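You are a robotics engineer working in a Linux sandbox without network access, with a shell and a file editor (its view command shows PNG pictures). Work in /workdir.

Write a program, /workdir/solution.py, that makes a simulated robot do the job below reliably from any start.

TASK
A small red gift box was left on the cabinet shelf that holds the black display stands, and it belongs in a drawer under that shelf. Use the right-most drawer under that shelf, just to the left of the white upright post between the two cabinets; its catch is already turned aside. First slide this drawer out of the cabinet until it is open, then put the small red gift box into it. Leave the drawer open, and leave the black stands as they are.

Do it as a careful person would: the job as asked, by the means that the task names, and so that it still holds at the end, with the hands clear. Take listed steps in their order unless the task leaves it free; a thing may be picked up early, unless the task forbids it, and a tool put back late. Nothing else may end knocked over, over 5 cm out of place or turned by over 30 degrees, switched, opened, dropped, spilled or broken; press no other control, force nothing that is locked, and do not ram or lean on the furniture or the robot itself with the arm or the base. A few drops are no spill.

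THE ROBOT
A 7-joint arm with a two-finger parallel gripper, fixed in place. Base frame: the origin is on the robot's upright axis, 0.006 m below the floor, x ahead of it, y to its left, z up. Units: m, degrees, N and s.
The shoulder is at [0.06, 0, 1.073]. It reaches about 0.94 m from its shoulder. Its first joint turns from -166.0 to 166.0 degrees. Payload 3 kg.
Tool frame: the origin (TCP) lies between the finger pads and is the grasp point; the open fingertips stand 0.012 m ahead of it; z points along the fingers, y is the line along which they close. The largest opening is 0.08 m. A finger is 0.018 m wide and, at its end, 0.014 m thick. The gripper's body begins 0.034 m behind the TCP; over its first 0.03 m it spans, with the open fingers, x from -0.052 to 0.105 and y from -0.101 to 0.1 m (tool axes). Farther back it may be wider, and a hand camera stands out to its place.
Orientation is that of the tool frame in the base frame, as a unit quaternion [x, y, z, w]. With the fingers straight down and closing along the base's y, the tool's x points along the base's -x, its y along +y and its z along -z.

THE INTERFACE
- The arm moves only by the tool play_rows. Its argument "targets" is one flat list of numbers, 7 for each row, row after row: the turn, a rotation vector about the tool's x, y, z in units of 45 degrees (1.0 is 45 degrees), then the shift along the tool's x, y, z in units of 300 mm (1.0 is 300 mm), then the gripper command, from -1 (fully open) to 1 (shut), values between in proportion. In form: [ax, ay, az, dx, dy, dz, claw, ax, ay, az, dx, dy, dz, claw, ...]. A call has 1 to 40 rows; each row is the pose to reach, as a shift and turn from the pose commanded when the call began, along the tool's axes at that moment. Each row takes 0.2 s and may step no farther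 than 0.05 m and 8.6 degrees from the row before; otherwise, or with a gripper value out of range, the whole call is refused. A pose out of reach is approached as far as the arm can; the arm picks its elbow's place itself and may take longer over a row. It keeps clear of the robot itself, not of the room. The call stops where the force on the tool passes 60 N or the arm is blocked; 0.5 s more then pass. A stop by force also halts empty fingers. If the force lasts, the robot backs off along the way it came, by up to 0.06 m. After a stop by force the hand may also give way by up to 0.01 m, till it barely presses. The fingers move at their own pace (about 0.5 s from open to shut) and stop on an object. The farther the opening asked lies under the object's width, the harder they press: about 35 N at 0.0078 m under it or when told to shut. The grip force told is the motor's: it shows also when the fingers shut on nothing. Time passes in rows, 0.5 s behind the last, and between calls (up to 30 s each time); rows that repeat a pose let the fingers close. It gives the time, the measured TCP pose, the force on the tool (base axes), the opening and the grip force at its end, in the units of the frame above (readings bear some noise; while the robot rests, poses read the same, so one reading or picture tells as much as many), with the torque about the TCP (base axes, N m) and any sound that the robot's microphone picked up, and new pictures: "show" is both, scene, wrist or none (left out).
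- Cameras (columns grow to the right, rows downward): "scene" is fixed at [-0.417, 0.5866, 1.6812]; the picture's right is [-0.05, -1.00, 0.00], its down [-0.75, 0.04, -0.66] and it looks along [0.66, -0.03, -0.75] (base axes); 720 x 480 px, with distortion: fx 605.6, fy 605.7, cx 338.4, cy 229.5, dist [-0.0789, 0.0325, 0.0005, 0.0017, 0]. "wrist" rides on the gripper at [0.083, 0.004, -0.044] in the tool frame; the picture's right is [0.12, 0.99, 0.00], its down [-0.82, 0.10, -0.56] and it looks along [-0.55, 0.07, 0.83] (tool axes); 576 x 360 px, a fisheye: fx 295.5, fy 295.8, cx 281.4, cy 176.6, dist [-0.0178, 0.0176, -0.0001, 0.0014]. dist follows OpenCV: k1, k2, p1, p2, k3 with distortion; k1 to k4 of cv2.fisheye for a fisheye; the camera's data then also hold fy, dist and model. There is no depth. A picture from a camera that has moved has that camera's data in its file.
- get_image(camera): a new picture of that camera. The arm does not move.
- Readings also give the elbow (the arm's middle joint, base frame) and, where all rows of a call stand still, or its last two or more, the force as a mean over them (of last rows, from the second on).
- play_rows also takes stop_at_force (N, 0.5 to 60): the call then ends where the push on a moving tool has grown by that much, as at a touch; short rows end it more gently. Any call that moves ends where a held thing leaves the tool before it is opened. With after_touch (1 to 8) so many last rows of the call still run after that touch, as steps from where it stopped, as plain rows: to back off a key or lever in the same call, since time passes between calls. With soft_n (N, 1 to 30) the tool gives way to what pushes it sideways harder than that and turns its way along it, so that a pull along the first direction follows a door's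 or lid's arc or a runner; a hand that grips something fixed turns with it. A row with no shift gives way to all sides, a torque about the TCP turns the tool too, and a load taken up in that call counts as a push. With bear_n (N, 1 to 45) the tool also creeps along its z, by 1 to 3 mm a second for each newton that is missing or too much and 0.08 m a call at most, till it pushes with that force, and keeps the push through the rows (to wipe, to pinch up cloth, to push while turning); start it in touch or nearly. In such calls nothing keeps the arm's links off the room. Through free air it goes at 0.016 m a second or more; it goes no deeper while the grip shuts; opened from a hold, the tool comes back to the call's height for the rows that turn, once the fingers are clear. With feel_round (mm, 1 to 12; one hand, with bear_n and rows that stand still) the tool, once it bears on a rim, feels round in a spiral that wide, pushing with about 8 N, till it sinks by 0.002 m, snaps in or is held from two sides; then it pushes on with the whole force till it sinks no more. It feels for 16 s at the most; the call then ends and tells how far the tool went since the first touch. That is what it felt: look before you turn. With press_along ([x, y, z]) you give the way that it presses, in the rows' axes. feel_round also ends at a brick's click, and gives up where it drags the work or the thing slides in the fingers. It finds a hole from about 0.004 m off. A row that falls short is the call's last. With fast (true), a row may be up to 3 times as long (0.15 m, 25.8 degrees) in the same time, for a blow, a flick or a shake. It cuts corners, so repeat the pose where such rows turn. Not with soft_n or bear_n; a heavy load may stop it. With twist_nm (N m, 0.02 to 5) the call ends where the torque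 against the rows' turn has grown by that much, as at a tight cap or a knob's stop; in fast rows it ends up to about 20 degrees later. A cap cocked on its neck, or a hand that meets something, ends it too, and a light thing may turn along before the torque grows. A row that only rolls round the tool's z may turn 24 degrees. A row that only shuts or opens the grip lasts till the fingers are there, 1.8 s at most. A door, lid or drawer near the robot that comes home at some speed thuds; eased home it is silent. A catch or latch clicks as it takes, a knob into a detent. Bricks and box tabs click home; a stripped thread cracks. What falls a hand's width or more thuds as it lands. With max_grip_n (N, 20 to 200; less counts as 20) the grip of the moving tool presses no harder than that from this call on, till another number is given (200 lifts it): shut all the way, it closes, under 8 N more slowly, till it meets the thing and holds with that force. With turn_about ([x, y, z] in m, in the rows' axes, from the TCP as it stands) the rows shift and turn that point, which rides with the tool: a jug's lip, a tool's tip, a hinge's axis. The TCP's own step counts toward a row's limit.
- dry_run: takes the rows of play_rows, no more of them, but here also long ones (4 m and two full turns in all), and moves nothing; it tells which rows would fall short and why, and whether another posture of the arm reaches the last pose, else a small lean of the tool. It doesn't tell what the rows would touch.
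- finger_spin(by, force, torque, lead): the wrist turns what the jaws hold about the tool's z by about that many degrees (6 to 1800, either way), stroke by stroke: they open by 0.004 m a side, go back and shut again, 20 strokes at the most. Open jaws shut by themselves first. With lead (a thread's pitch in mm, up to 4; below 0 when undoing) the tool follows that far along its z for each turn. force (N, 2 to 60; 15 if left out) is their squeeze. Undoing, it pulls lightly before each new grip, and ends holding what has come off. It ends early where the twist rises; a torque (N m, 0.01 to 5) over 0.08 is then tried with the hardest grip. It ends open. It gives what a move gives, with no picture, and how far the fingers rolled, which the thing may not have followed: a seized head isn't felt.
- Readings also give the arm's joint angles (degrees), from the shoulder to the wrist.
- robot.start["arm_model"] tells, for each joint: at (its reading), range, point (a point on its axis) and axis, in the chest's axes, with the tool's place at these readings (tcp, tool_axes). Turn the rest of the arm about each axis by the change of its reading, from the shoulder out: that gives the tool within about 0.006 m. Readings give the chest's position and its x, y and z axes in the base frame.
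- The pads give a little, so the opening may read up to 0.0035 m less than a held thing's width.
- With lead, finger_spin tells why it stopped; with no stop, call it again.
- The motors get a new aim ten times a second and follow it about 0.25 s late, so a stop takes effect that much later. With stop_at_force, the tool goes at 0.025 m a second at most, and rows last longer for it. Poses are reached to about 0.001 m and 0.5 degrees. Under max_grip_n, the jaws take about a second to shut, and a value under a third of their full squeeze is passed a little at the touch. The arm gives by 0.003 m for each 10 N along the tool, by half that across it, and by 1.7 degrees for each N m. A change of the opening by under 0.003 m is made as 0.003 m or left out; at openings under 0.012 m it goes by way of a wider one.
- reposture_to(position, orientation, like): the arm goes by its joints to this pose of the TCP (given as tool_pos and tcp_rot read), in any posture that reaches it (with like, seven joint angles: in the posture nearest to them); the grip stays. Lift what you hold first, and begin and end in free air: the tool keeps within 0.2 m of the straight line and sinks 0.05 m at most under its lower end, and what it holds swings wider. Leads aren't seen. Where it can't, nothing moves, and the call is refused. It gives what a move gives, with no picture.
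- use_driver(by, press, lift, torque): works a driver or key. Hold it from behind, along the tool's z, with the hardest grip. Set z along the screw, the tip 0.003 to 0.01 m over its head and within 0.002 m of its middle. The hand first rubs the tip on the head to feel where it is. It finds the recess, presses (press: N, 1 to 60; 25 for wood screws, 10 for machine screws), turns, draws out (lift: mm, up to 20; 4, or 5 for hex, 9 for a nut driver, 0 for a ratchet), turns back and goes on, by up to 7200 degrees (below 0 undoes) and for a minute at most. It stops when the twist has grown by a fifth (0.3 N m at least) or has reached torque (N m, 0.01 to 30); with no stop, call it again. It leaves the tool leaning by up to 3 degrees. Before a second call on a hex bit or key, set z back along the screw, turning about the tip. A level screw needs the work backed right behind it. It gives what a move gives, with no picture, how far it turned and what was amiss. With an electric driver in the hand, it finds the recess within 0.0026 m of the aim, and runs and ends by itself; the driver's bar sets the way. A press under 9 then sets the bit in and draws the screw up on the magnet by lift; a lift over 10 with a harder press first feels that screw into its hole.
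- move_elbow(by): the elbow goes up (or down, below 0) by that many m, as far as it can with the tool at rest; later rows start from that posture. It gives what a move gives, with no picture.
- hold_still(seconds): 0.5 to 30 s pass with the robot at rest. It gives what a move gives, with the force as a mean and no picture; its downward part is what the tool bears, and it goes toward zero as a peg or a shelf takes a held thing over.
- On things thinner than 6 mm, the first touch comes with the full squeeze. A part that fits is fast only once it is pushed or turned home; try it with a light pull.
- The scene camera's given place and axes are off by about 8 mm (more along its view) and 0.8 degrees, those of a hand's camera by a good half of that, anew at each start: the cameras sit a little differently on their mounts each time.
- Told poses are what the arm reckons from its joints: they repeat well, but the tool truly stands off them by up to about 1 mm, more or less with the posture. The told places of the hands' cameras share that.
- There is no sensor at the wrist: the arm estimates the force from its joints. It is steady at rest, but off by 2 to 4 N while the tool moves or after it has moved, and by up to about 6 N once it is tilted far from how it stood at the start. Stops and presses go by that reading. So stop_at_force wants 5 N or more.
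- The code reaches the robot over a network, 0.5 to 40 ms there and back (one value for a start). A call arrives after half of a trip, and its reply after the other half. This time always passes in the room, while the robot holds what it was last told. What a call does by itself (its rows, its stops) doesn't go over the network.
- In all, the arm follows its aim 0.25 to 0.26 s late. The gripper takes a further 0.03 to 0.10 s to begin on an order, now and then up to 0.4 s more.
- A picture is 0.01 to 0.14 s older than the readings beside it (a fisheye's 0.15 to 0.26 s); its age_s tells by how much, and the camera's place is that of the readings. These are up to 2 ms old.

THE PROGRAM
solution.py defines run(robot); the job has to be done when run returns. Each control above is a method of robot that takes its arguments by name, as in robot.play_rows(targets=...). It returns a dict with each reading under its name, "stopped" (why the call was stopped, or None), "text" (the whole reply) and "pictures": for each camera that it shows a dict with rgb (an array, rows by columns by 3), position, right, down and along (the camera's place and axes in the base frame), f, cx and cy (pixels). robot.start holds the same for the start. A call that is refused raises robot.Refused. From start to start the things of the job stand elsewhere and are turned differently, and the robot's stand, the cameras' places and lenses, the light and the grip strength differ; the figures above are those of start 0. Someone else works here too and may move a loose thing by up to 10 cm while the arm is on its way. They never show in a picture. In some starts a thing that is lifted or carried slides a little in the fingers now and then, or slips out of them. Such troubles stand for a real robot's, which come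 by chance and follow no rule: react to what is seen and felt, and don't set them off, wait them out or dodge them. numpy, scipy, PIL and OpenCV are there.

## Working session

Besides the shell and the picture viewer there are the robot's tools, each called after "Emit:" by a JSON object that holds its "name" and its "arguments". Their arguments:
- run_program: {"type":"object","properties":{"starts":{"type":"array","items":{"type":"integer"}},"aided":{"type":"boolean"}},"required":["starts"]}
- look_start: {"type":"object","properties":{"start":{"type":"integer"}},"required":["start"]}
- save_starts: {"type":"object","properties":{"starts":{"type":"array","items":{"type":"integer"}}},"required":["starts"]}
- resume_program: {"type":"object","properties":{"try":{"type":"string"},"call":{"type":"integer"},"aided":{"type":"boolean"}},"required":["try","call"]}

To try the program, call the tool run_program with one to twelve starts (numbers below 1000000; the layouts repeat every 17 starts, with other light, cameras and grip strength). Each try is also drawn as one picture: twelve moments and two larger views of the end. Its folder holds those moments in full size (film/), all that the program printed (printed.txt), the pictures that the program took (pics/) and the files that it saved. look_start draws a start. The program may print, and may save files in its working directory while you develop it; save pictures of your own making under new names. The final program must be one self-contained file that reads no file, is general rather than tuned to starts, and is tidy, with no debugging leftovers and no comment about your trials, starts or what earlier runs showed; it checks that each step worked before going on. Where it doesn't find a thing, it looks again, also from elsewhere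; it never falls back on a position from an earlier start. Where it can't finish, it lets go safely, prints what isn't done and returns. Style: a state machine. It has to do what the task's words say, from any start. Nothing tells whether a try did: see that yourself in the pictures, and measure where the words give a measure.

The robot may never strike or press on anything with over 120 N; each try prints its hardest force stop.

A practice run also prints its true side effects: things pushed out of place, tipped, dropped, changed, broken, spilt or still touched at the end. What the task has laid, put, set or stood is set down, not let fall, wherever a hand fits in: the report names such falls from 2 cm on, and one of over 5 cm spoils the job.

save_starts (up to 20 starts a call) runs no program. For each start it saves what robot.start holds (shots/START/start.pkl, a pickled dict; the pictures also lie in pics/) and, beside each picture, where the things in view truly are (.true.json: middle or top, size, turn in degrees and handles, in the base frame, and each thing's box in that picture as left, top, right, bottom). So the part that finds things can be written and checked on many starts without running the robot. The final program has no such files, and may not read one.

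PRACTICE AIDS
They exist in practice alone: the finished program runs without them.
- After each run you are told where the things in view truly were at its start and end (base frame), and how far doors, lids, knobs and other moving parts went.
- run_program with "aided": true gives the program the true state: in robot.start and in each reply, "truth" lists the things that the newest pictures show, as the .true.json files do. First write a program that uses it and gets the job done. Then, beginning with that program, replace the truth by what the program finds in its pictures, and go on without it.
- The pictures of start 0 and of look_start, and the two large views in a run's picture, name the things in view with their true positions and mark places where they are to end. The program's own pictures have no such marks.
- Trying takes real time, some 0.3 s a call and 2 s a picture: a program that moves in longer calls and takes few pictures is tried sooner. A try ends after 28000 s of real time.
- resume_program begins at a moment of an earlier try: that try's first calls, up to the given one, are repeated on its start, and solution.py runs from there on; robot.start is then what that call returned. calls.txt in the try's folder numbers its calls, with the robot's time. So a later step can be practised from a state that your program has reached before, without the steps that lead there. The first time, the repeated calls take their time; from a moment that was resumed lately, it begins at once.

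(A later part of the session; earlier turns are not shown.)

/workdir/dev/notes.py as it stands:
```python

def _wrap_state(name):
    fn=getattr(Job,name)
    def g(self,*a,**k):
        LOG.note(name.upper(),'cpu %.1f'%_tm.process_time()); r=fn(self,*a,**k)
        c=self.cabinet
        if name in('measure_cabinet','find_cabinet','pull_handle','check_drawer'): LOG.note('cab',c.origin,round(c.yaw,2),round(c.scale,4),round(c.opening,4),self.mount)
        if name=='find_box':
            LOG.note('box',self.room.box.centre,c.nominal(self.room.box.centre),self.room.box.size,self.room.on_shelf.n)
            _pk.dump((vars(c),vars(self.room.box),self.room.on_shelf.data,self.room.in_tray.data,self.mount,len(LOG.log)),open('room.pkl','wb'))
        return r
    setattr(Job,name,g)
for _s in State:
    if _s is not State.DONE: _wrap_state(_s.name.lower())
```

```bash
cd /workdir && ls -la . src dev runs && wc -l src/*.py && cat dev/build.sh
```

```text
.:
total 104
drwxr-xr-x  8 agent agent  4096 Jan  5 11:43 .
drwxr-xr-x 22 root  root   4096 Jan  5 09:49 ..
drwxr-xr-x  2 agent agent  4096 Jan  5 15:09 dev
drwxr-xr-x  2 agent agent  4096 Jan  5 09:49 pics
drwxr-xr-x 39 agent agent  4096 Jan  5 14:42 runs
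drwxr-xr-x 99 agent agent  4096 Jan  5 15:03 shots
-rw-r--r--  1 agent agent 73423 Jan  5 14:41 solution.py
drwxr-xr-x  2 agent agent  4096 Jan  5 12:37 src
drwxr-xr-x  3 agent agent  4096 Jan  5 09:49 start0

dev:
total 10936
drwxr-xr-x 2 agent agent    4096 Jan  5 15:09 .
drwxr-xr-x 8 agent agent    4096 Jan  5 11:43 ..
-rw-r--r-- 1 agent agent    2497 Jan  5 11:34 a.txt
-rw-r--r-- 1 agent agent    4543 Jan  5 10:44 aided.py
-rw-r--r-- 1 agent agent    2462 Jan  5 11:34 b.txt
-rw-r--r-- 1 agent agent    2601 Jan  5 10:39 base.py
-rw-r--r-- 1 agent agent     204 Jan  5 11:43 build.sh
-rw-r--r-- 1 agent agent    3343 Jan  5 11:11 calib.pkl
-rw-r--r-- 1 agent agent    4994 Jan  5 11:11 calib.py
-rw-r--r-- 1 agent agent    1428 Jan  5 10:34 cam.py
-rw-r--r-- 1 agent agent    1220 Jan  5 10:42 dr.py
-rw-r--r-- 1 agent agent     707 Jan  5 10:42 dr2.py
-rw-r--r-- 1 agent agent    1182 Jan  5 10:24 e1.py
-rw-r--r-- 1 agent agent    2067 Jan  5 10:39 e2.py
-rw-r--r-- 1 agent agent    4559 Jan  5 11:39 fits.pkl
-rw-r--r-- 1 agent agent    1171 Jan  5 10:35 hand.py
-rw-r--r-- 1 agent agent    1712 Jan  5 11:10 lib.py
-rw-r--r-- 1 agent agent    1543 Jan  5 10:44 logger.py
-rw-r--r-- 1 agent agent 3510968 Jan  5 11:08 m0.png
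-rw-r--r-- 1 agent agent 3658004 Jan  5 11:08 m1.png
-rw-r--r-- 1 agent agent 3462262 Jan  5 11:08 m2.png
-rw-r--r-- 1 agent agent    1668 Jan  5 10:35 mast.py
-rw-r--r-- 1 agent agent     481 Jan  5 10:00 mont.py
-rw-r--r-- 1 agent agent     757 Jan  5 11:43 notes.py
-rw-r--r-- 1 agent agent    1206 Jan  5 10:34 ortho.py
-rw-r--r-- 1 agent agent    1365 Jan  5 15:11 pa0.txt
-rw-r--r-- 1 agent agent    4572 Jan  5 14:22 pa1.txt
-rw-r--r-- 1 agent agent    2563 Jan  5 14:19 plan_all.py
-rw-r--r-- 1 agent agent    1265 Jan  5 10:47 plan_test.py
-rw-r--r-- 1 agent agent     427 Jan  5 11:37 prep.py
-rw-r--r-- 1 agent agent    1384 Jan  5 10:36 pull.py
-rw-r--r-- 1 agent agent    1310 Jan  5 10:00 stats.py
-rw-r--r-- 1 agent agent     522 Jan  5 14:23 sumry.py
-rw-r--r-- 1 agent agent    1091 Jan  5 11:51 t.py
-rw-r--r-- 1 agent agent     814 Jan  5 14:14 t_45.py
-rw-r--r-- 1 agent agent     629 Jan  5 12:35 t_back.py
-rw-r--r-- 1 agent agent    1587 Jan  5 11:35 t_box.py
-rw-r--r-- 1 agent agent    1701 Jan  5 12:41 t_clear.py
-rw-r--r-- 1 agent agent     594 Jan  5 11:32 t_coarse.py
-rw-r--r-- 1 agent agent     589 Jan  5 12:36 t_dev.py
-rw-r--r-- 1 agent agent     619 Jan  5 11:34 t_fine.py
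-rw-r--r-- 1 agent agent     844 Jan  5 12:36 t_glass.py
-rw-r--r-- 1 agent agent    1047 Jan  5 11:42 t_held.py
-rw-r--r-- 1 agent agent     917 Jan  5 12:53 t_lie.py
-rw-r--r-- 1 agent agent     899 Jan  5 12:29 t_mast.py
-rw-r--r-- 1 agent agent     795 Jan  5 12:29 t_mast2.py
-rw-r--r-- 1 agent agent     546 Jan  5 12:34 t_mast3.py
-rw-r--r-- 1 agent agent     854 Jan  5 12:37 t_moved.py
-rw-r--r-- 1 agent agent     629 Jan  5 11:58 t_new.py
-rw-r--r-- 1 agent agent     579 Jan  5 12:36 t_parts.py
-rw-r--r-- 1 agent agent     916 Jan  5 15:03 t_room.py
-rw-r--r-- 1 agent agent     917 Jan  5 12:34 t_route.py
-rw-r--r-- 1 agent agent     456 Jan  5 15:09 t_rp.py
-rw-r--r-- 1 agent agent     602 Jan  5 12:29 t_start.py
-rw-r--r-- 1 agent agent    1046 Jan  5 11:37 t_stereo.py
-rw-r--r-- 1 agent agent     453 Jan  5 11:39 t_tray.py
-rw-r--r-- 1 agent agent  308651 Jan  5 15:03 w.png
-rw-r--r-- 1 agent agent     476 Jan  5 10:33 wm.py
-rw-r--r-- 1 agent agent     510 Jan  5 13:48 x_skew.py
-rw-r--r-- 1 agent agent     944 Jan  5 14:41 x_topple.py

runs:
total 156
drwxr-xr-x 39 agent agent 4096 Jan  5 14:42 .
drwxr-xr-x  8 agent agent 4096 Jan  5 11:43 ..
drwxr-xr-x  4 agent agent 4096 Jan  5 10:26 004_start3
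drwxr-xr-x  4 agent agent 4096 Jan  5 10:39 005_start3
drwxr-xr-x  4 agent agent 4096 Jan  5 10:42 006_start3
drwxr-xr-x  4 agent agent 4096 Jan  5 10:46 007_start1
drwxr-xr-x  4 agent agent 4096 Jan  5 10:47 007_start3
drwxr-xr-x  4 agent agent 4096 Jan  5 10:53 008_start1
drwxr-xr-x  4 agent agent 4096 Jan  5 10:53 008_start2
drwxr-xr-x  4 agent agent 4096 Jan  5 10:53 008_start3
drwxr-xr-x  4 agent agent 4096 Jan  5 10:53 008_start4
drwxr-xr-x  4 agent agent 4096 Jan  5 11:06 009_start0
drwxr-xr-x  4 agent agent 4096 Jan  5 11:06 009_start10
drwxr-xr-x  4 agent agent 4096 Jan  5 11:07 009_start11
drwxr-xr-x  4 agent agent 4096 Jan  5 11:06 009_start13
drwxr-xr-x  4 agent agent 4096 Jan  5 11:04 009_start15
drwxr-xr-x  4 agent agent 4096 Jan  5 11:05 009_start16
drwxr-xr-x  4 agent agent 4096 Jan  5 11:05 009_start5
drwxr-xr-x  4 agent agent 4096 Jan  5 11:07 009_start6
drwxr-xr-x  4 agent agent 4096 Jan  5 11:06 009_start8
drwxr-xr-x  4 agent agent 4096 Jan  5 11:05 009_start9
drwxr-xr-x  4 agent agent 4096 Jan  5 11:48 011_start13
drwxr-xr-x  4 agent agent 4096 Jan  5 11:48 011_start15
drwxr-xr-x  4 agent agent 4096 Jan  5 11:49 011_start4
drwxr-xr-x  4 agent agent 4096 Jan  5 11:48 011_start6
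drwxr-xr-x  4 agent agent 4096 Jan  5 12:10 012_start100
drwxr-xr-x  4 agent agent 4096 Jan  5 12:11 012_start103
drwxr-xr-x  4 agent agent 4096 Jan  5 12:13 012_start107
drwxr-xr-x  4 agent agent 4096 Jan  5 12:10 012_start109
drwxr-xr-x  4 agent agent 4096 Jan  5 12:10 012_start114
drwxr-xr-x  4 agent agent 4096 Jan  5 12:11 012_start116
drwxr-xr-x  4 agent agent 4096 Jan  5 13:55 013_start17
drwxr-xr-x  4 agent agent 4096 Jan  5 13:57 013_start45
drwxr-xr-x  4 agent agent 4096 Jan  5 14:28 014_start26
drwxr-xr-x  4 agent agent 4096 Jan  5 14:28 014_start45
drwxr-xr-x  4 agent agent 4096 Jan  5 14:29 014_start64
drwxr-xr-x  4 agent agent 4096 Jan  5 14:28 014_start75
drwxr-xr-x  4 agent agent 4096 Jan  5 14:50 015_start29
drwxr-xr-x  4 agent agent 4096 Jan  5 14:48 015_start32

src:
total 96
drwxr-xr-x 2 agent agent  4096 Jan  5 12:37 .
drwxr-xr-x 8 agent agent  4096 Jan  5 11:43 ..
-rw-r--r-- 1 agent agent  2106 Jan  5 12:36 00_head.py
-rw-r--r-- 1 agent agent  6612 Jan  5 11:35 10_camera.py
-rw-r--r-- 1 agent agent  3032 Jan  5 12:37 20_cabinet.py
-rw-r--r-- 1 agent agent   928 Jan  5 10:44 30_box.py
-rw-r--r-- 1 agent agent  5484 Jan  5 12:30 40_kin.py
-rw-r--r-- 1 agent agent 16817 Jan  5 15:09 50_plan.py
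-rw-r--r-- 1 agent agent  4490 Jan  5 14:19 60_arm.py
-rw-r--r-- 1 agent agent  7605 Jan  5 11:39 70_see_cabinet.py
-rw-r--r-- 1 agent agent  4026 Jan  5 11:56 72_see_box.py
-rw-r--r-- 1 agent agent  3902 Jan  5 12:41 74_see_clutter.py
-rw-r--r-- 1 agent agent 15146 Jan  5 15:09 80_job.py
   60 src/00_head.py
  133 src/10_camera.py
   64 src/20_cabinet.py
   31 src/30_box.py
  108 src/40_kin.py
  331 src/50_plan.py
   95 src/60_arm.py
  150 src/70_see_cabinet.py
   81 src/72_see_box.py
   68 src/74_see_clutter.py
  352 src/80_job.py
 1473 total
#!/bin/sh
cd /workdir
if [ "$1" = clean ]; then cat src/*.py > solution.py; else cat src/*.py $1 dev/logger.py dev/notes.py > solution.py; fi
python3 -c "import ast;ast.parse(open('solution.py').read())"
```

```bash
cd /workdir && cat src/00_head.py src/80_job.py
```

```text
"""Open the right-most drawer of the short cabinet and put the red gift box into it.

The cabinet frame has its origin in the handle of the shut drawer, x into the cabinet,
y to the left and z up. Cabinet measures are nominal: they are multiplied by the scale
that the cameras find. Lengths are in metres and angles in degrees unless noted.
"""
import itertools
from collections import Counter
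from contextlib import suppress
from dataclasses import dataclass, replace
from enum import Enum, auto
from functools import cached_property

import cv2
import numpy as np
from scipy.spatial import cKDTree
from scipy.spatial.transform import Rotation

UP = np.array([0.0, 0.0, 1.0])


class StepFailed(Exception):
    """A step did not work; the state machine decides how to go on."""


def unit(v):
    v = np.asarray(v, float)
    return v / np.maximum(np.linalg.norm(v, axis=-1, keepdims=True), 1e-12)


def turn(axes, *degrees):
    """Rotation matrix from Euler angles."""
    angles = degrees if len(degrees) > 1 else degrees[0]
    return Rotation.from_euler(axes, angles, degrees=True).as_matrix()


def tool_axes(yaw, pitch, roll=0.0):
    """Tool pointing along yaw and down by pitch; at roll 0 the camera is under the hand."""
    level = np.array([[0.0, 0.0, 1.0], [0.0, 1.0, 0.0], [-1.0, 0.0, 0.0]])
    return turn("ZY", yaw, pitch) @ level @ turn("z", roll)


def grid(*ranges):
    return np.array(list(itertools.product(*ranges)), float)


def robust_step(misses, priors, x, width):
    """A Gauss-Newton step on x in which misses far beyond width count for little."""
    def residuals(x):
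        return np.r_[misses(x) / (2 * width), priors(x)]

    now, count = residuals(x), len(misses(x))
    jacobian = np.array([(residuals(x + 1e-4 * e) - now) / 1e-4 for e in np.eye(len(x))])
    step, weights = np.zeros(len(x)), np.ones(len(now))
    for leniency in (2, 1.5, 1, 0.7, 0.5, 0.5, 0.5):
        weights[:count] = 1 / (1 + ((now + step @ jacobian)[:count] / leniency) ** 2)
        step = -np.linalg.solve(jacobian * weights @ jacobian.T, jacobian @ (weights * now))
    return x + step


# ------------------------------------------------------------------------------ the job

FULLY_OPEN = 0.96 * TRAVEL
OPEN_ENOUGH = 0.8 * TRAVEL


class State(Enum):
    FIND_CABINET = auto()
    MEASURE_CABINET = auto()
    PULL_HANDLE = auto()
    DRAW_BY_FRONT = auto()
    CHECK_DRAWER = auto()
    FIND_BOX = auto()
    GRIP_BOX = auto()
    CARRY = auto()
    PUT_BACK = auto()
    SET_DOWN = auto()
    CHECK_RESULT = auto()
    GIVE_UP = auto()
    DONE = auto()


# Where to go on when a state fails with an empty hand.
AFTER_FAILURE = {
    State.FIND_CABINET: State.FIND_CABINET, State.MEASURE_CABINET: State.FIND_CABINET,
    State.PULL_HANDLE: State.CHECK_DRAWER, State.DRAW_BY_FRONT: State.CHECK_DRAWER,
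    State.CHECK_DRAWER: State.CHECK_DRAWER, State.FIND_BOX: State.CHECK_RESULT,
    State.GRIP_BOX: State.FIND_BOX, State.CARRY: State.FIND_BOX,
    State.PUT_BACK: State.FIND_BOX, State.SET_DOWN: State.CHECK_RESULT,
    State.CHECK_RESULT: State.FIND_BOX}
MAX_VISITS = 8


class Job:
    """The state machine. Each state is the method of its name and returns the next state."""

    def __init__(self, robot):
        self.failures = (StepFailed, robot.Refused)
        self.room = Room()
        self.planner = Planner(ArmModel(robot.start), self.room)
        self.arm = Arm(robot, self.planner)
        self.pictures = [View.of(robot.start, camera) for camera in ("scene", "wrist")]
        self.camera_pos = (self.pictures[1].position - self.arm.pos) @ self.arm.rot
        self.camera_axes = self.pictures[1].axes @ self.arm.rot
        self.mount = np.zeros(6)
        self.state, self.visits = State.FIND_CABINET, Counter()
        self.held = self.taken_from = self.way = self.way_out = self.tray_before = None

    @property
    def cabinet(self):
        return self.room.cabinet

    def run(self):
        while self.state is not State.DONE:
            self.visits[self.state] += 1
            if self.visits[self.state] > MAX_VISITS:
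                self.state = State.GIVE_UP
            try:
                self.state = getattr(self, self.state.name.lower())()
            except self.failures as failure:
                print(f"{self.state.name}: {failure}")
                self.state = self.recover()

    def recover(self):
        self.way = None
        if self.holds_box():
            return State.CARRY if self.visits[State.CARRY] % 3 else State.PUT_BACK
        try:
            self.let_go()
            self.arm.ease_off()
        except self.failures as failure:
            print(f"Drawing back: {failure}")
        return AFTER_FAILURE[self.state]

    # ---- states

    def find_cabinet(self):
        attempt = self.visits[self.state] - 1
        if attempt:
            if not self.cabinet or attempt > 1:
                self.look_around(attempt)
            self.pictures = [self.arm.picture("scene"), self.arm.picture()]
        fit = search_cabinet(self.pictures)
        if fit.agreement < 0.6 or fit.merit < 70:
            raise StepFailed("the cabinet is not in the pictures")
        self.room.cabinet, self.room.doubt = fit.thing, 0.015
        return State.MEASURE_CABINET

    def measure_cabinet(self):
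        if self.look((-0.30, 0.05, 0.32), (0.03, 0.05, 0.08)).newest_agreement < 0.75:
            raise StepFailed("this is not the drawer beside the post")
        self.look_at_front()
        self.room.doubt = 0.0
        self.cabinet.opening = drawer_opening(self.cabinet, self.newest(3))
        return State.PULL_HANDLE if self.cabinet.opening < FULLY_OPEN else State.CHECK_DRAWER

    def pull_handle(self):
        arm = self.arm
        planned_for = self.cabinet.origin
        _, (handle, rot), (end, _), (clear, _) = self.begin(handle_pulls(self.room))
        self.add_picture()
        handle, end, clear = np.array([handle, end, clear]) + self.cabinet.origin - planned_for
        arm.grip(HANDLE_GAP)
        self.way_out = clear - end
        arm.free_line(handle - 0.025 * rot[:, 2], rot)
        arm.free_line(handle, rot, 0.02, stop_at_force=10)
        arm.grip(0, max_grip_n=200, soft_n=12)
        arm.rest()
        if abs(arm.gap - HANDLE_THICKNESS * self.cabinet.scale) > 0.005:
            raise StepFailed("the fingers did not shut on the handle")
        self.draw_out(np.linalg.norm(end - handle), soft_n=12)
        self.let_go()
        return State.CHECK_DRAWER

    def draw_by_front(self):
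        arm = self.arm
        _, (behind, rot), *_ = self.begin(front_pulls(self.room))
        arm.grip(0.02)
        self.way_out = 0.07 * UP
        arm.free_line(behind, rot, 0.025, stop_at_force=10)
        arm.free_line(behind - 0.016 * self.cabinet.axes[:, 0], rot, 0.02)
        self.draw_out((TRAVEL - self.cabinet.opening) * self.cabinet.scale)
        arm.free_line(arm.pos + 0.009 * self.cabinet.axes[:, 0])
        self.let_go()
        return State.CHECK_DRAWER

    def check_drawer(self):
        views = self.look_at_front() if self.cabinet.opening < 0.08 else self.look_into_drawer()
        opening = self.cabinet.opening = drawer_opening(self.cabinet, views)
        if opening < (FULLY_OPEN if self.visits[self.state] < 4 else OPEN_ENOUGH):
            by_front = opening > 0.1 and self.visits[State.DRAW_BY_FRONT] < self.visits[State.PULL_HANDLE]
            return State.DRAW_BY_FRONT if by_front else State.PULL_HANDLE
        self.room.in_tray = cKDTree(things_in_tray(self.cabinet, views))
        if not self.visits[State.CARRY]:
            self.tray_before = replace(self.cabinet), views
        return State.FIND_BOX

    def find_box(self):
        self.room.box = None
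        self.room.assumed = WHOLE_SHELF if self.room.on_shelf is None else BOX_HIGH
        (first, rot), (last, _) = self.aim((-0.21, 0.0, 0.33), (0.07, 0.0, 0.21), (0, 0.2, 0))
        views = []
        for pos in np.linspace(first, last, 6):
            self.arm.free_line(pos, rot)
            views.append(self.picture())
        fits = search_box(self.cabinet, views, (0, -0.14, SHELF_Z), (0.26, 0.45, SHELF_Z + 0.11))
        if not fits:
            raise StepFailed("no red box is on the shelf")
        self.room.box = fits[0].thing
        self.room.on_shelf = cKDTree(things_on_shelf(self.cabinet, self.room.box, views))
        return State.GRIP_BOX

    def grip_box(self):
        arm = self.arm
        way, posture, gap = self.plan_grip()
        arm.travel(posture)
        arm.grip(gap)
        grip, rot = way[1]
        for short in (APPROACH / 2, 0.0):
            self.check_box_stays()
            self.way_out = (short - APPROACH) * rot[:, 2]
            arm.free_line(grip - short * rot[:, 2], rot, 0.025, stop_at_force=10)
        self.check_box_stays()
        arm.grip(0, max_grip_n=25)
        box = self.room.box
        # Jaws that close askew turn the box about its long axis.
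        fit = fit_box(box, [self.picture()], 0.002, np.where(box.size < box.size.max(), 0.01, 0.2))
        self.taken_from = fit.thing if fit.agreement > 0.7 else box
        self.held = self.taken_from.seen_from(arm.pos, arm.rot)
        if not self.holds_box():
            raise StepFailed("the fingers did not shut on the box")
        self.way = way[2:]
        return State.CARRY

    def carry(self):
        arm = self.arm
        if not self.way:
            paths = carries(self.room, arm.pos, arm.rot, self.held, 10)
            self.way = self.planner.choose(*paths, arm.q, seeds=1)[0][1:]
        *corners, (spot, spot_rot) = self.way
        for pos, rot in corners + [(spot + 0.03 * UP, spot_rot)]:
            if arm.is_at(pos, rot, 0.003):
                continue
            if pos[2] < arm.pos[2] - 0.01:
                self.way_out = 0.08 * UP
            arm.free_line(pos, rot, 0.06)
            if self.box_has_slid():
                self.way = None
                over_its_place = np.hypot(*(arm.pos - self.taken_from.centre)[:2]) < 0.045
                regrip = over_its_place and self.visits[State.PUT_BACK] < 2
                return State.PUT_BACK if regrip and self.held.distance(np.zeros((1, 3))) > -0.012 else State.CARRY
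        return State.SET_DOWN

    def put_back(self):
        rot = self.taken_from.axes @ self.held.axes.T
        pos = self.taken_from.centre - rot @ self.held.centre
        self.arm.free_line(np.r_[pos[:2], max(self.arm.pos[2], pos[2] + 0.01)], rot, 0.05)
        self.way_out = -APPROACH * rot[:, 2]
        self.lower_box(pos, rot)
        return State.FIND_BOX

    def set_down(self):
        self.way_out = 0.1 * UP
        self.lower_box(*self.way[-1])
        return State.CHECK_RESULT

    def check_result(self):
        views = self.look_into_drawer()
        self.cabinet.opening = drawer_opening(self.cabinet, views)
        if self.cabinet.opening < OPEN_ENOUGH:
            return State.CHECK_DRAWER
        low = (FRONT_BACK_X - self.cabinet.opening, -TRAY_HALF, TRAY_FLOOR)
        high = (FRONT_X, TRAY_HALF, FRONT_TOP)
        if not any(map(self.is_new_in_tray, search_box(self.cabinet, views, low, high))):
            raise StepFailed("the box is not in the drawer")
        print(f"Done: the drawer is {self.cabinet.opening / TRAVEL:.0%} open and the box is in it.")
        return State.DONE

    def give_up(self):
        try:
            self.put_back() if self.holds_box() else self.let_go()
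        except self.failures as failure:
            print(f"Letting go: {failure}")
        if not self.cabinet or self.cabinet.opening < OPEN_ENOUGH:
            print("Not done: the drawer is not open.")
        print("Not done: the gift box has not been seen in the drawer.")
        return State.DONE

    # ---- looking

    def picture(self):
        return self.arm.picture().remounted(self.mount)

    def newest(self, count):
        return [view.remounted(self.mount) for view in self.pictures[-count:]]

    def add_picture(self):
        """Take a picture, and with it refine the cabinet and the camera's mounting."""
        self.pictures = self.pictures[:8] + self.pictures[8:][-3:] + [self.arm.picture()]
        fit = fit_cabinet(self.cabinet, self.pictures)
        self.room.cabinet, self.mount = fit.thing, fit.mounts["wrist"]
        return fit

    def aim(self, eye, target, sweep=(0, 0, 0)):
        """Bring the camera to a nominal place, or near it when the state is being repeated."""
        if self.visits[self.state] > 1:
            eye = eye + self.planner.random.uniform(-0.03, 0.03, 3)
        at = self.cabinet.at
        return self.begin(view_paths(self.room, at(eye), at(target), at(sweep) - at((0, 0, 0)),
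                                     self.camera_pos, self.camera_axes))

    def look(self, eye, target):
        self.aim(eye, target)
        return self.add_picture()

    def look_at_front(self):
        self.look((-0.19, 0.17, 0.17), (0.03, 0.05, 0.06))
        self.look((-0.19, -0.10, 0.15), (0.03, 0.02, 0.06))
        return self.newest(2)

    def look_into_drawer(self):
        self.look((-0.18, -0.06, 0.33), (-0.08, -0.02, 0.02))
        self.look((-0.25, 0.07, 0.34), (-0.09, 0.0, 0.02))
        return self.newest(2)

    def look_around(self, attempt):
        """Hold the hand close to the robot, with the camera looking out in another direction."""
        shoulder = self.planner.model.shoulder
        away = self.arm.pos - shoulder
        bearing = np.degrees(np.arctan2(away[1], away[0])) + 35 * (attempt - 1) * (-1) ** attempt
        pos = shoulder + grid((0.30, 0.34), (0,), (0.15, 0.22)) @ turn("z", bearing).T
        rot = np.tile(tool_axes(bearing, 90), (len(pos), 1, 1, 1))
        self.begin((pos[:, None], rot, np.arange(len(pos), dtype=float)))

    def check_box_stays(self):
        fit = fit_box(self.room.box, [self.picture()], 0.004, 0.03)
        if fit.agreement < 0.5 or np.linalg.norm(fit.thing.centre - self.room.box.centre) > 0.008:
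            raise StepFailed("the box is no longer where it was")

    def is_new_in_tray(self, fit):
        """Tell the box from red things that lay in the drawer all along."""
        cabinet, views = self.tray_before
        shift = cabinet.in_drawer((0, 0, 0)) - self.cabinet.in_drawer((0, 0, 0))
        before = fit_box(fit.thing.moved(shift, np.eye(3)), views, 0.001, 0.01)
        return before.agreement < fit.agreement - 0.3

    def holds_box(self):
        return self.held is not None and self.arm.gap > 0.7 * BOX_SIZE[0] and self.arm.squeeze > 5

    def box_has_slid(self):
        now = box_in_hand(self.held, self.picture(), self.arm.pos, self.arm.rot)
        if not self.holds_box():
            raise StepFailed("the box has left the fingers")
        slid = np.linalg.norm(now.at(CORNERS) - self.held.at(CORNERS), axis=1).mean() > 0.007
        if slid:
            print("The box has slid in the fingers.")
            self.held = now
        return slid

    # ---- handling

    def begin(self, paths):
        """Choose among candidate paths and travel to the start of the chosen one."""
        way, posture = self.planner.choose(*paths, self.arm.q)
        self.arm.travel(posture)
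        return way

    def plan_grip(self):
        """Keep clear of all places where stands may be, or else of what the pictures show."""
        for self.room.assumed, gap in ((STANDS, OPEN), ((), OPEN), ((), 0.068), ((), 0.06)):
            with suppress(StepFailed):
                paths = pick_and_place(self.planner, self.arm.q, gap)
                return *self.planner.choose(*paths, self.arm.q), gap
        raise StepFailed("the hand has no room to take the box and set it down")

    def draw_out(self, distance, **options):
        """Pull the drawer outward, and ease it up to its stop if that is where it is going."""
        arm, cabinet = self.arm, self.cabinet
        start, out = arm.pos, -cabinet.axes[:, 0]
        to_stop = cabinet.opening + distance / cabinet.scale > FULLY_OPEN
        try:
            arm.free_line(start + max(0, distance - 0.01 * to_stop) * out, speed=0.05, **options)
            if to_stop:
                arm.line(arm.pos + 0.018 * out, speed=0.01, stop_at_force=10)
                arm.line(arm.pos - 0.003 * out, speed=0.02)
        finally:
            cabinet.opening = min(TRAVEL, cabinet.opening + (arm.pos - start) @ out / cabinet.scale)

    def lower_box(self, pos, rot):
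        """Lower the box till something bears it, then let go. An early touch is tried twice."""
        arm, touch = self.arm, np.inf
        for _ in range(4):
            arm.line(pos - 0.015 * UP, rot, 0.01, stop_at_force=6)
            if arm.pos[2] < pos[2] + 0.006 or abs(arm.pos[2] - touch) < 0.003:
                break
            touch = arm.pos[2]
            arm.free_line(arm.pos + 0.006 * UP, rot, 0.02)
        self.room.box = self.held.moved(arm.pos, arm.rot)
        self.let_go()

    def let_go(self):
        """Open the fingers a little, draw the hand back, then open them fully."""
        arm, way_out = self.arm, self.way_out
        self.held = self.way_out = None
        if way_out is not None:
            arm.grip(min(OPEN, arm.gap + 0.022))
            arm.line(arm.pos + way_out, speed=0.06)
        arm.grip(OPEN)


def run(robot):
    Job(robot).run()
```

```bash
cd /workdir && cat src/50_plan.py src/60_arm.py
```

```text
# ----------------------------------------------------------------------------- planning

OPEN = 0.08
HANDLE_GAP = 0.04
APPROACH = 0.08
LINK_MARGIN, HAND_MARGIN, TRANSIT_EXTRA = 0.02, 0.015, 0.01
JOINT_WEIGHTS = np.array([1, 1, 1, 1, 0.5, 0.5, 0.25])


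@dataclass
class Room:
    """What is known to be in the way."""
    cabinet: Cabinet = None
    box: Box = None
    on_shelf: cKDTree = None
    in_tray: cKDTree = None
    doubt: float = 0.0
    assumed: tuple = WHOLE_SHELF

    def distance(self, points):
        nearest = np.full(points.shape[:-1], 0.15)
        if self.cabinet:
            blocks = [*self.cabinet.blocks(), *self.assumed]
            nearest = block_distance(self.cabinet.nominal(points), blocks) * self.cabinet.scale
        if self.box:
            nearest = np.minimum(nearest, self.box.distance(points))
        for things in (self.on_shelf, self.in_tray):
            if things is not None:
                nearest = np.minimum(nearest, things.query(points, distance_upper_bound=0.12)[0])
        return nearest - self.doubt

    def around(self, pos, rot, spheres):
        """Least room left around spheres that ride on the tool, for poses of any shape."""
        centres = pos[..., None, :] + spheres[:, :3] @ np.swapaxes(rot, -1, -2)
        return (self.distance(centres) - spheres[:, 3]).min(-1)


def hand_spheres(gap):
    return np.vstack([HAND_SPHERES, finger_spheres(gap)])


def tightness(room):
    """Cost of passing something this closely; infinite where it would touch."""
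    return np.where(room > 0.001, 6 * np.exp(-np.maximum(room, 0) / 0.007), np.inf)


def subdivide(pos, rot, parts):
    """Poses along the straight legs between waypoints, shaped (candidates, waypoints, ...)."""
    positions, rotations = [pos[:, 0]], [rot[:, 0]]
    for k in range(pos.shape[1] - 1):
        swing = Rotation.from_matrix(rot[:, k + 1] @ rot[:, k].transpose(0, 2, 1)).as_rotvec()
        for t in np.arange(1, parts + 1) / parts:
            positions.append(pos[:, k] + t * (pos[:, k + 1] - pos[:, k]))
            rotations.append(Rotation.from_rotvec(t * swing).as_matrix() @ rot[:, k])
    return np.stack(positions, 1), np.stack(rotations, 1)


class Planner:
    """Finds postures and joint routes that keep the arm off the room and off itself."""

    def __init__(self, model, room):
        self.model, self.room = model, room
        self.random = np.random.default_rng(0)

    def link_room(self, q):
        """The links' clearances beyond the margin: from the room, the robot's stand and its trunk."""
        m = self.model
        pos, rot, links = m.body(q)
        hand = pos[:, None] + HAND_SPHERES[:, :3] @ rot.transpose(0, 2, 1)
        centres = np.concatenate([links, hand], 1)
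        radii = np.r_[m.radii, HAND_SPHERES[:, 3]]
        outer, far = (np.r_[part, np.ones(len(HAND_SPHERES), bool)] for part in (~m.trunk, m.wrist))
        apart = np.linalg.norm(centres[:, far, None] - links[:, None, m.trunk], axis=-1)
        return np.stack([
            (self.room.distance(links[:, ~m.trunk]) - m.radii[~m.trunk]).min(1),
            *((block_distance(centres[:, outer], [block]) - radii[outer]).min(1)
              for block in ROBOT_BLOCKS),
            (apart - radii[far, None] - m.radii[m.trunk]).min((1, 2))], 1) - LINK_MARGIN

    def choose(self, pos, rot, cost, q_now, seeds=10):
        """Pick the best of the candidate tool paths that the arm can follow.

        Returns its poses and its first posture. With one seed the path has to
        begin from the present posture.
        """
        for k, posture in self.followable(pos, rot, cost, q_now, seeds):
            return list(zip(pos[k], rot[k])), posture
        raise StepFailed("the arm has no free way there")

    def followable(self, pos, rot, cost, q_now, seeds=10, batch=40):
        """The index and first posture of each path that the arm can follow, good ones first."""
        order = np.argsort(cost)[:np.isfinite(cost).sum()]
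        for first in range(0, min(len(order), 10 * batch), batch):
            picks = np.repeat(order[first:first + batch], seeds)
            q = self._seeds(pos[picks, 0])
            q[::seeds] = q_now
            q_first, effort = self._follow(*subdivide(pos[picks], rot[picks], 4), q)
            total = cost[picks] + effort + 0.25 * np.linalg.norm(q_first - q_now, axis=1)
            while np.isfinite(total).any():
                best = np.argmin(total)
                yield picks[best], q_first[best]
                total[picks == picks[best]] = np.inf

    def _seeds(self, targets):
        spread = self.random.uniform(-1, 1, (len(targets), 7)) * [50, 30, 50, 20, 140, 45, 150]
        q = np.radians([0, 10, 0, 120, 0, 55, -45] + spread)
        away = targets - self.model.shoulder
        q[:, 0] += np.arctan2(away[:, 1], away[:, 0])
        return q

    def _follow(self, pos, rot, seeds):
        """First postures of the paths, and a cost that is infinite where one cannot be followed."""
        m = self.model
        q_first, arrived = m.solve(pos[:, 0], rot[:, 0], seeds, 40)
        alive = np.flatnonzero(arrived)
        q, worst = q_first[alive], np.zeros(len(alive))
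        for k in range(pos.shape[1]):
            if not len(alive):
                break
            before = q
            q, arrived = m.solve(pos[alive, k], rot[alive, k], before, 10)
            jump = np.degrees(np.abs(q - before)[:, :6].max(1))
            joints, links = m.joint_room(q), self.link_room(q).min(1)
            worst = np.maximum(worst, 3 * np.exp(-joints / 12) + np.exp(-np.abs(links) / 0.02)
                               + (jump / 25) ** 2 + 0.4 * q[:, 2] ** 2)
            good = arrived & (jump < 30) & (joints > 8) & (links > 0)
            alive, q, worst = alive[good], q[good], worst[good]
        effort = np.full(len(pos), np.inf)
        effort[alive] = worst
        return q_first, effort

    def clearances(self, q, spheres):
        """The links' clearances, and the hand's from the room, beyond their margins."""
        pos, rot, _ = self.model.body(q)
        return np.c_[self.link_room(q), self.room.around(pos, rot, spheres) - HAND_MARGIN]

    def way_into_the_open(self, q, spheres):
        """The short straight shift of the tool that frees a cramped arm best."""
        pos, rot, _ = self.model.body(q[None])
        shifts = 0.06 * unit(grid(*[(-1, -0.4, 0, 0.4, 1)] * 3))
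        q, cost = np.tile(q, (len(shifts), 1)), 0
        for t in (0.15, 0.3, 0.5, 0.75, 1):
            q, arrived = self.model.solve(pos + t * shifts, rot, q)
            cost += np.where(arrived, np.exp(-self.clearances(q, spheres) / 0.015).sum(1), np.inf)
        return shifts[np.argmin(cost)]

    def route(self, q_from, q_to, spheres):
        """Postures that lead to q_to along straight lines in joint space."""
        def advance(a, b):
            """The farthest free posture on the way from a to b: b itself if all is free."""
            q = np.linspace(a, b, int(np.abs(b - a).max() / 0.03) + 2)
            from_ends = np.linalg.norm(q[:, None] - ends, axis=-1, keepdims=True)
            needed = np.minimum((end_room - 0.005 + 0.03 * from_ends).min(1), TRANSIT_EXTRA)
            blocked = (self.clearances(q, spheres) < needed).any(1)
            return q[int(0.8 * np.argmax(blocked))] if blocked.any() else b

        def shortened(corners):
            """The route with its corners cut, in reverse order."""
            ahead = [q for a, b in zip(corners, corners[1:]) for q in np.linspace(a, b, 4)[1:]]
            kept = corners[:1]
            while ahead:
                skip = next((k for k in range(len(ahead) - 1, 0, -1)
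                             if advance(kept[-1], ahead[k]) is ahead[k]), 0)
                kept.append(ahead[skip])
                ahead = ahead[skip + 1:]
            return kept[::-1]

        def length(corners):
            return np.linalg.norm(np.diff(corners, axis=0) * JOINT_WEIGHTS, axis=1).sum()

        ends = np.array([q_from, q_to])
        end_room = self.clearances(ends, spheres)
        return min((shortened(shortened(self._connect(q_from, q_to, advance))) for _ in range(3)),
                   key=length)[1:]

    def _connect(self, q_from, q_to, advance):
        """RRT-Connect. It aims by turns close to its trees and within slowly widening bounds."""
        def grow(tree, aim):
            tips = np.array([path[-1] for path in tree])
            path = tree[np.argmin(np.linalg.norm((tips - aim) * JOINT_WEIGHTS, axis=1))]
            tree.append(path + [advance(path[-1], aim)])
            return tree[-1][-1]

        trees, tip = [[[q_from]], [[q_to]]], q_to
        for attempt in range(3000):
            tree, slack = trees[attempt % 2], min(0.2 + attempt / 150, 1.6)
            if grow(tree, tip) is tip:
                return trees[0][-1] + trees[1][-1][-2::-1]
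            low, high = np.minimum(q_from, q_to) - slack, np.maximum(q_from, q_to) + slack
            if attempt % 4 > 1:
                node = tree[self.random.integers(len(tree))][-1]
                low, high = node - 0.2 / JOINT_WEIGHTS, node + 0.2 / JOINT_WEIGHTS
            aim = self.random.uniform(low, high)
            tip = grow(tree, np.clip(aim, self.model.low + 0.15, self.model.high - 0.15))
        raise StepFailed("no free route between two postures")


def view_paths(room, eye, target, sweep, camera_pos, camera_axes):
    """Paths that aim the wrist camera at a target from about that eye, then shift it by sweep."""
    paths = []
    for roll, *shift in grid((0, -25, 25, -60, 60), *[(0, -0.05, 0.05)] * 2, (0, 0.05, 0.1)):
        along = unit(target - eye - shift)
        right = unit(np.cross(UP, along))
        rot = np.c_[right, np.cross(along, right), along] @ turn("z", roll) @ camera_axes
        pos = eye + shift - rot @ camera_pos
        paths.append(([pos, pos + sweep], [rot, rot], abs(roll) / 60 + 20 * np.linalg.norm(shift)))
    pos, rot, cost = (np.array(column) for column in zip(*paths))
    clear = room.around(*subdivide(pos, rot, 4), hand_spheres(OPEN)).min(1)
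    return pos, rot, cost + tightness(clear - 0.02)


def handle_pulls(room):
    """Paths (before the handle, at it, pulled out) that pinch the bar from above and below."""
    cabinet = room.cabinet
    stops = [end for end in (TRAVEL, 0.19, 0.16, 0.13, 0.11) if end > cabinet.opening + 0.005]
    options = grid(range(-40, 41, 10), (0, 6, 12), (-90, 90), stops)
    rot = np.array([cabinet.axes @ tool_axes(*option[:3]) for option in options])
    grip = np.tile(cabinet.in_drawer((0, 0, 0)), (len(rot), 1))
    end = cabinet.at(-options[:, 3:] * (1, 0, 0))
    pos = np.stack([grip - 0.06 * rot[:, :, 2], grip, end, end - 0.028 * cabinet.axes[:, 0]], 1)
    cost = 0.5 * tightness(room.around(grip, rot, hand_spheres(HANDLE_GAP)))
    cost += (options[:, 0] / 50) ** 2 + np.where(options[:, 3] < TRAVEL, 8 - 25 * options[:, 3], 0)
    return pos, np.repeat(rot[:, None], 4, 1), cost


def front_pulls(room):
    """Paths (above, behind the front panel, pulled out) that draw the drawer with shut fingers."""
    cabinet = room.cabinet
    options = grid((-0.04, 0, 0.04), (80, 90), (0, 180))
    rot = np.array([cabinet.axes @ tool_axes(0, pitch, roll) for _, pitch, roll in options])
    behind = cabinet.in_drawer([(FRONT_BACK_X + 0.026, y, FRONT_TOP - 0.004) for y in options[:, 0]])
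    end = behind - (TRAVEL - cabinet.opening + 0.02) * cabinet.scale * cabinet.axes[:, 0]
    pos = np.stack([behind + 0.07 * UP, behind, end, end + 0.07 * UP], 1)
    cost = tightness(room.around(behind, rot, hand_spheres(0.02))) + 5 * np.abs(options[:, 0])
    return pos, np.repeat(rot[:, None], 4, 1), cost


def box_grips(room, gap):
    """Paths (before the box, at it) to a grip from above on two opposite faces.

    Where room is short, the jaws may come turned a little about the box's long axis.
    """
    box = room.box
    up, height = box.upright()
    grips = []
    for k, sign, skew in itertools.product(range(3), (1, -1), range(-24, 25, 8)):
        across = sign * box.axes[:, k]
        if abs(across @ up) > 0.5 or box.size[k] > gap:
            continue
        askew = Rotation.from_rotvec(np.radians(skew) * box.axes[:, box.size.argmax()]).as_matrix()
        for lean, depth in grid(range(-55, 56, 5), (0.020, 0.014, 0.009)):
            along = Rotation.from_rotvec(np.radians(lean) * across).apply(-up)
            grips.append((box.centre + (height / 2 - depth) * askew @ up,
                          askew @ np.c_[np.cross(across, along), across, along],
                          ((0.02 - depth) / 0.005) ** 2 + 0.15 * abs(skew)))
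    pos, rot, cost = (np.array(column) for column in zip(*grips))
    way, way_rot = np.stack([pos - APPROACH * rot[:, :, 2], pos], 1), np.stack([rot, rot], 1)
    others = replace(room, box=None).around(*subdivide(way, way_rot, 5), hand_spheres(gap)).min(1)
    itself = Room(box=box).around(pos, rot, hand_spheres(gap))
    camera_on_top = rot[:, 2, 0] > 0
    return way, way_rot, cost + tightness(others) + 0.2 * tightness(itself) + 0.5 * camera_on_top


def set_downs(room, rot, held, count):
    """The best tool poses that rest a held box on the drawer's bare floor, with their costs.

    Only where the hand does not fit in so deep, they lie as little higher as it needs.
    """
    up, height = held.moved(np.zeros(3), rot).upright()
    righted = Rotation.align_vectors(UP, up)[0].as_matrix() @ rot
    spots = grid(np.arange(0.09, 0.225, 0.01), np.arange(-0.08, 0.085, 0.01), (TRAY_FLOOR,))
    spots = room.cabinet.in_drawer(spots)
    spots = spots[room.distance(spots + 0.03 * UP) > held.size.min() / 2 + 0.003]
    spins = np.arange(-120, 121, 10)
    end_rot = np.tile([turn("z", spin) @ righted for spin in spins], (len(spots), 1, 1))
    end = np.repeat(spots + height / 2 * UP, len(spins), 0) - end_rot @ held.centre
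    spin = np.tile(spins, len(spots))
    box_cost = tightness(room.around(end + 0.025 * UP, end_rot, box_spheres(held))) + abs(spin) / 300
    for rise in (0, 0.015, 0.03, 0.042):
        hand_room = room.around(end + rise * UP, end_rot, hand_spheres(0.07))
        cost = box_cost + tightness(hand_room) + 400 * rise
        if np.isfinite(cost).any():
            order = np.argsort(cost)
            best = order[np.sort(np.unique(spin[order], return_index=True)[1])[:count]]
            return list(zip(end[best] + rise * UP, end_rot[best], cost[best]))
    raise StepFailed("the drawer has no room for the box")


def carries(room, pos, rot, held, count):
    """The best paths for a held box: up, off the stands, aside, out, over its spot and down."""
    cabinet, room = room.cabinet, replace(room, box=None)
    box, ends = held.moved(pos, rot), set_downs(room, rot, held, count)
    x, y, z = cabinet.nominal(box.centre)
    bottom = cabinet.nominal(box.at(CORNERS))[:, 2].min()
    ground = SHELF_Z if x > -0.04 and z > SHELF_Z else TRAY_FLOOR
    off, out = min(0, 0.048 - x), min(0, -0.045 - x)
    paths = []
    for clearance, share in grid((0.035, 0.07), (1.0, 0.5, 0.0)):
        up, aside = max(0, ground + clearance - bottom), share * (np.clip(y, -0.07, 0.07) - y)
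        shifts = np.array([(0, 0, up), (off, 0, up), (off, aside, up), (out, aside, up)])
        corners = pos + cabinet.scale * shifts @ cabinet.axes.T
        for spot, spot_rot, spot_cost in ends:
            paths.append(([pos, *corners, np.r_[spot[:2], corners[0, 2]], spot],
                          [rot] * 5 + [spot_rot] * 2, spot_cost + 30 * clearance - share))
    way, way_rot, cost = (np.array(column) for column in zip(*paths))
    fine, fine_rot = (part[:, 4:-1] for part in subdivide(way, way_rot, 4))
    hand = room.around(fine, fine_rot, hand_spheres(0.055)).min(1)
    load = replace(room, assumed=()).around(fine, fine_rot, box_spheres(held)).min(1)
    return way, way_rot, cost + 0.5 * tightness(np.minimum(hand, load))


def pick_and_place(planner, q_now, gap):
    """Paths from before a grip on the box, through the grip, to its place in the drawer."""
    room, paths = planner.room, []
    grips = box_grips(room, gap)
    for k, _ in itertools.islice(planner.followable(*grips, q_now), 24):
        (before, pos), (rot, _), grip_cost = (part[k] for part in grips)
        with suppress(StepFailed):
            for way, way_rot, cost in zip(*carries(room, pos, rot, room.box.seen_from(pos, rot), 3)):
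                paths.append(([before, *way], [rot, *way_rot], grip_cost + cost))
    if not paths:
        raise StepFailed("the hand has no room to take the box and set it down")
    return [np.array(column) for column in zip(*paths)]


def box_spheres(held):
    """Points on a held box, as spheres of no size in tool axes."""
    points = held.at(grid(*[(-0.5, 0, 0.5)] * 3))
    return np.c_[points, np.zeros(len(points))]


# ------------------------------------------------------------------------------- motion

class Arm:
    """The robot's controls in terms of base-frame poses, with its latest readings."""

    ROW_S, ROW_DEGREES, MAX_ROWS = 0.2, 5.0, 40

    def __init__(self, robot, planner):
        self.robot, self.planner = robot, planner
        self._read(robot.start)
        self.claw = 1 - 2 * min(self.gap / OPEN, 1)

    def _read(self, reply):
        self.pos = np.array(reply["tool_pos"])
        self.rot = Rotation.from_quat(reply["tcp_rot"]).as_matrix()
        self.q = np.radians(reply["joint angles"])
        self.gap, self.squeeze = reply["finger_gap"], reply["gripper_force"]
        self.force = np.array(reply["ft_force"])
        return reply

    def _rows(self, swing, shift, fractions, **options):
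        targets = [float(value) for t in fractions
                   for value in (*(t * swing / 45), *(t * shift / 0.3), self.claw)]
        return self._read(self.robot.play_rows(targets=targets, **options))

    def rest(self, rows=1, **options):
        return self._rows(np.zeros(3), np.zeros(3), [0] * rows, **options)

    def grip(self, gap, **options):
        self.claw = float(np.clip(1 - 2 * gap / OPEN, -1, 1))
        self.rest(3, **options)

    def picture(self, camera="wrist"):
        """A picture taken at rest, so that it agrees with the readings."""
        return View.of(self.rest(show=camera), camera)

    def line(self, pos, rot=None, speed=0.1, **options):
        """Move the tool straight; returns why the robot stopped early, or None."""
        rot = self.rot if rot is None else rot
        for _ in range(4):
            shift = self.rot.T @ (pos - self.pos)
            swing = Rotation.from_matrix(self.rot.T @ rot).as_rotvec(degrees=True)
            rows = int(max(np.linalg.norm(shift) / (speed * self.ROW_S),
                           np.linalg.norm(swing) / self.ROW_DEGREES)) + 1
            fractions = np.arange(1, rows + 1)[:self.MAX_ROWS] / rows
            stopped = self._rows(swing, shift, fractions, **options)["stopped"]
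            if stopped or rows <= self.MAX_ROWS:
                return stopped
        return "the tool does not arrive"

    def free_line(self, pos, rot=None, speed=0.1, **options):
        """A straight move on which nothing should be met."""
        stopped = self.line(pos, rot, speed, **options)
        if stopped:
            raise StepFailed(f"a move was stopped: {stopped}")

    def travel(self, q_goal):
        """Go to a posture with an empty hand; where the arm strays from its route, plan anew."""
        goal, goal_rot, _ = self.planner.model.body(q_goal[None])
        for _ in range(5):
            if self.planner.link_room(self.q[None]).min() < -0.5 * LINK_MARGIN:
                self.ease_off()
            for corner in self.planner.route(self.q, q_goal, hand_spheres(self.gap)):
                if not self._reposture(corner):
                    break
            if self.is_at(goal[0], goal_rot[0], 0.012):
                return
        raise StepFailed("the arm does not follow its route")

    def ease_off(self):
        """Move gently away from what is close, if anything is."""
        spheres = hand_spheres(self.gap)
        if self.planner.clearances(self.q[None], spheres).min() < TRANSIT_EXTRA:
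            shift = self.planner.way_into_the_open(self.q, spheres)
            self.line(self.pos + shift, speed=0.025, stop_at_force=10)

    def is_at(self, pos, rot, tolerance):
        return np.linalg.norm(pos - self.pos) < tolerance and np.allclose(rot, self.rot, atol=0.04)

    def _reposture(self, q, splits=3):
        """Move straight in joint space, by halves if need be; tells whether the links arrived."""
        model = self.planner.model
        if np.abs(q - self.q).max() < np.radians(70):
            pos, rot, links = model.body(q[None])
            with suppress(self.robot.Refused):
                reply = self._read(self.robot.reposture_to(
                    position=pos[0].tolist(), like=np.degrees(q).tolist(),
                    orientation=Rotation.from_matrix(rot[0]).as_quat().tolist()))
                if reply["stopped"]:
                    raise StepFailed(f"a move was stopped: {reply['stopped']}")
                return np.linalg.norm(model.body(self.q[None])[2] - links, axis=-1).max() < 0.04
        return (splits > 0 and self._reposture((self.q + q) / 2, splits - 1)
                and self._reposture(q, splits - 1))
```

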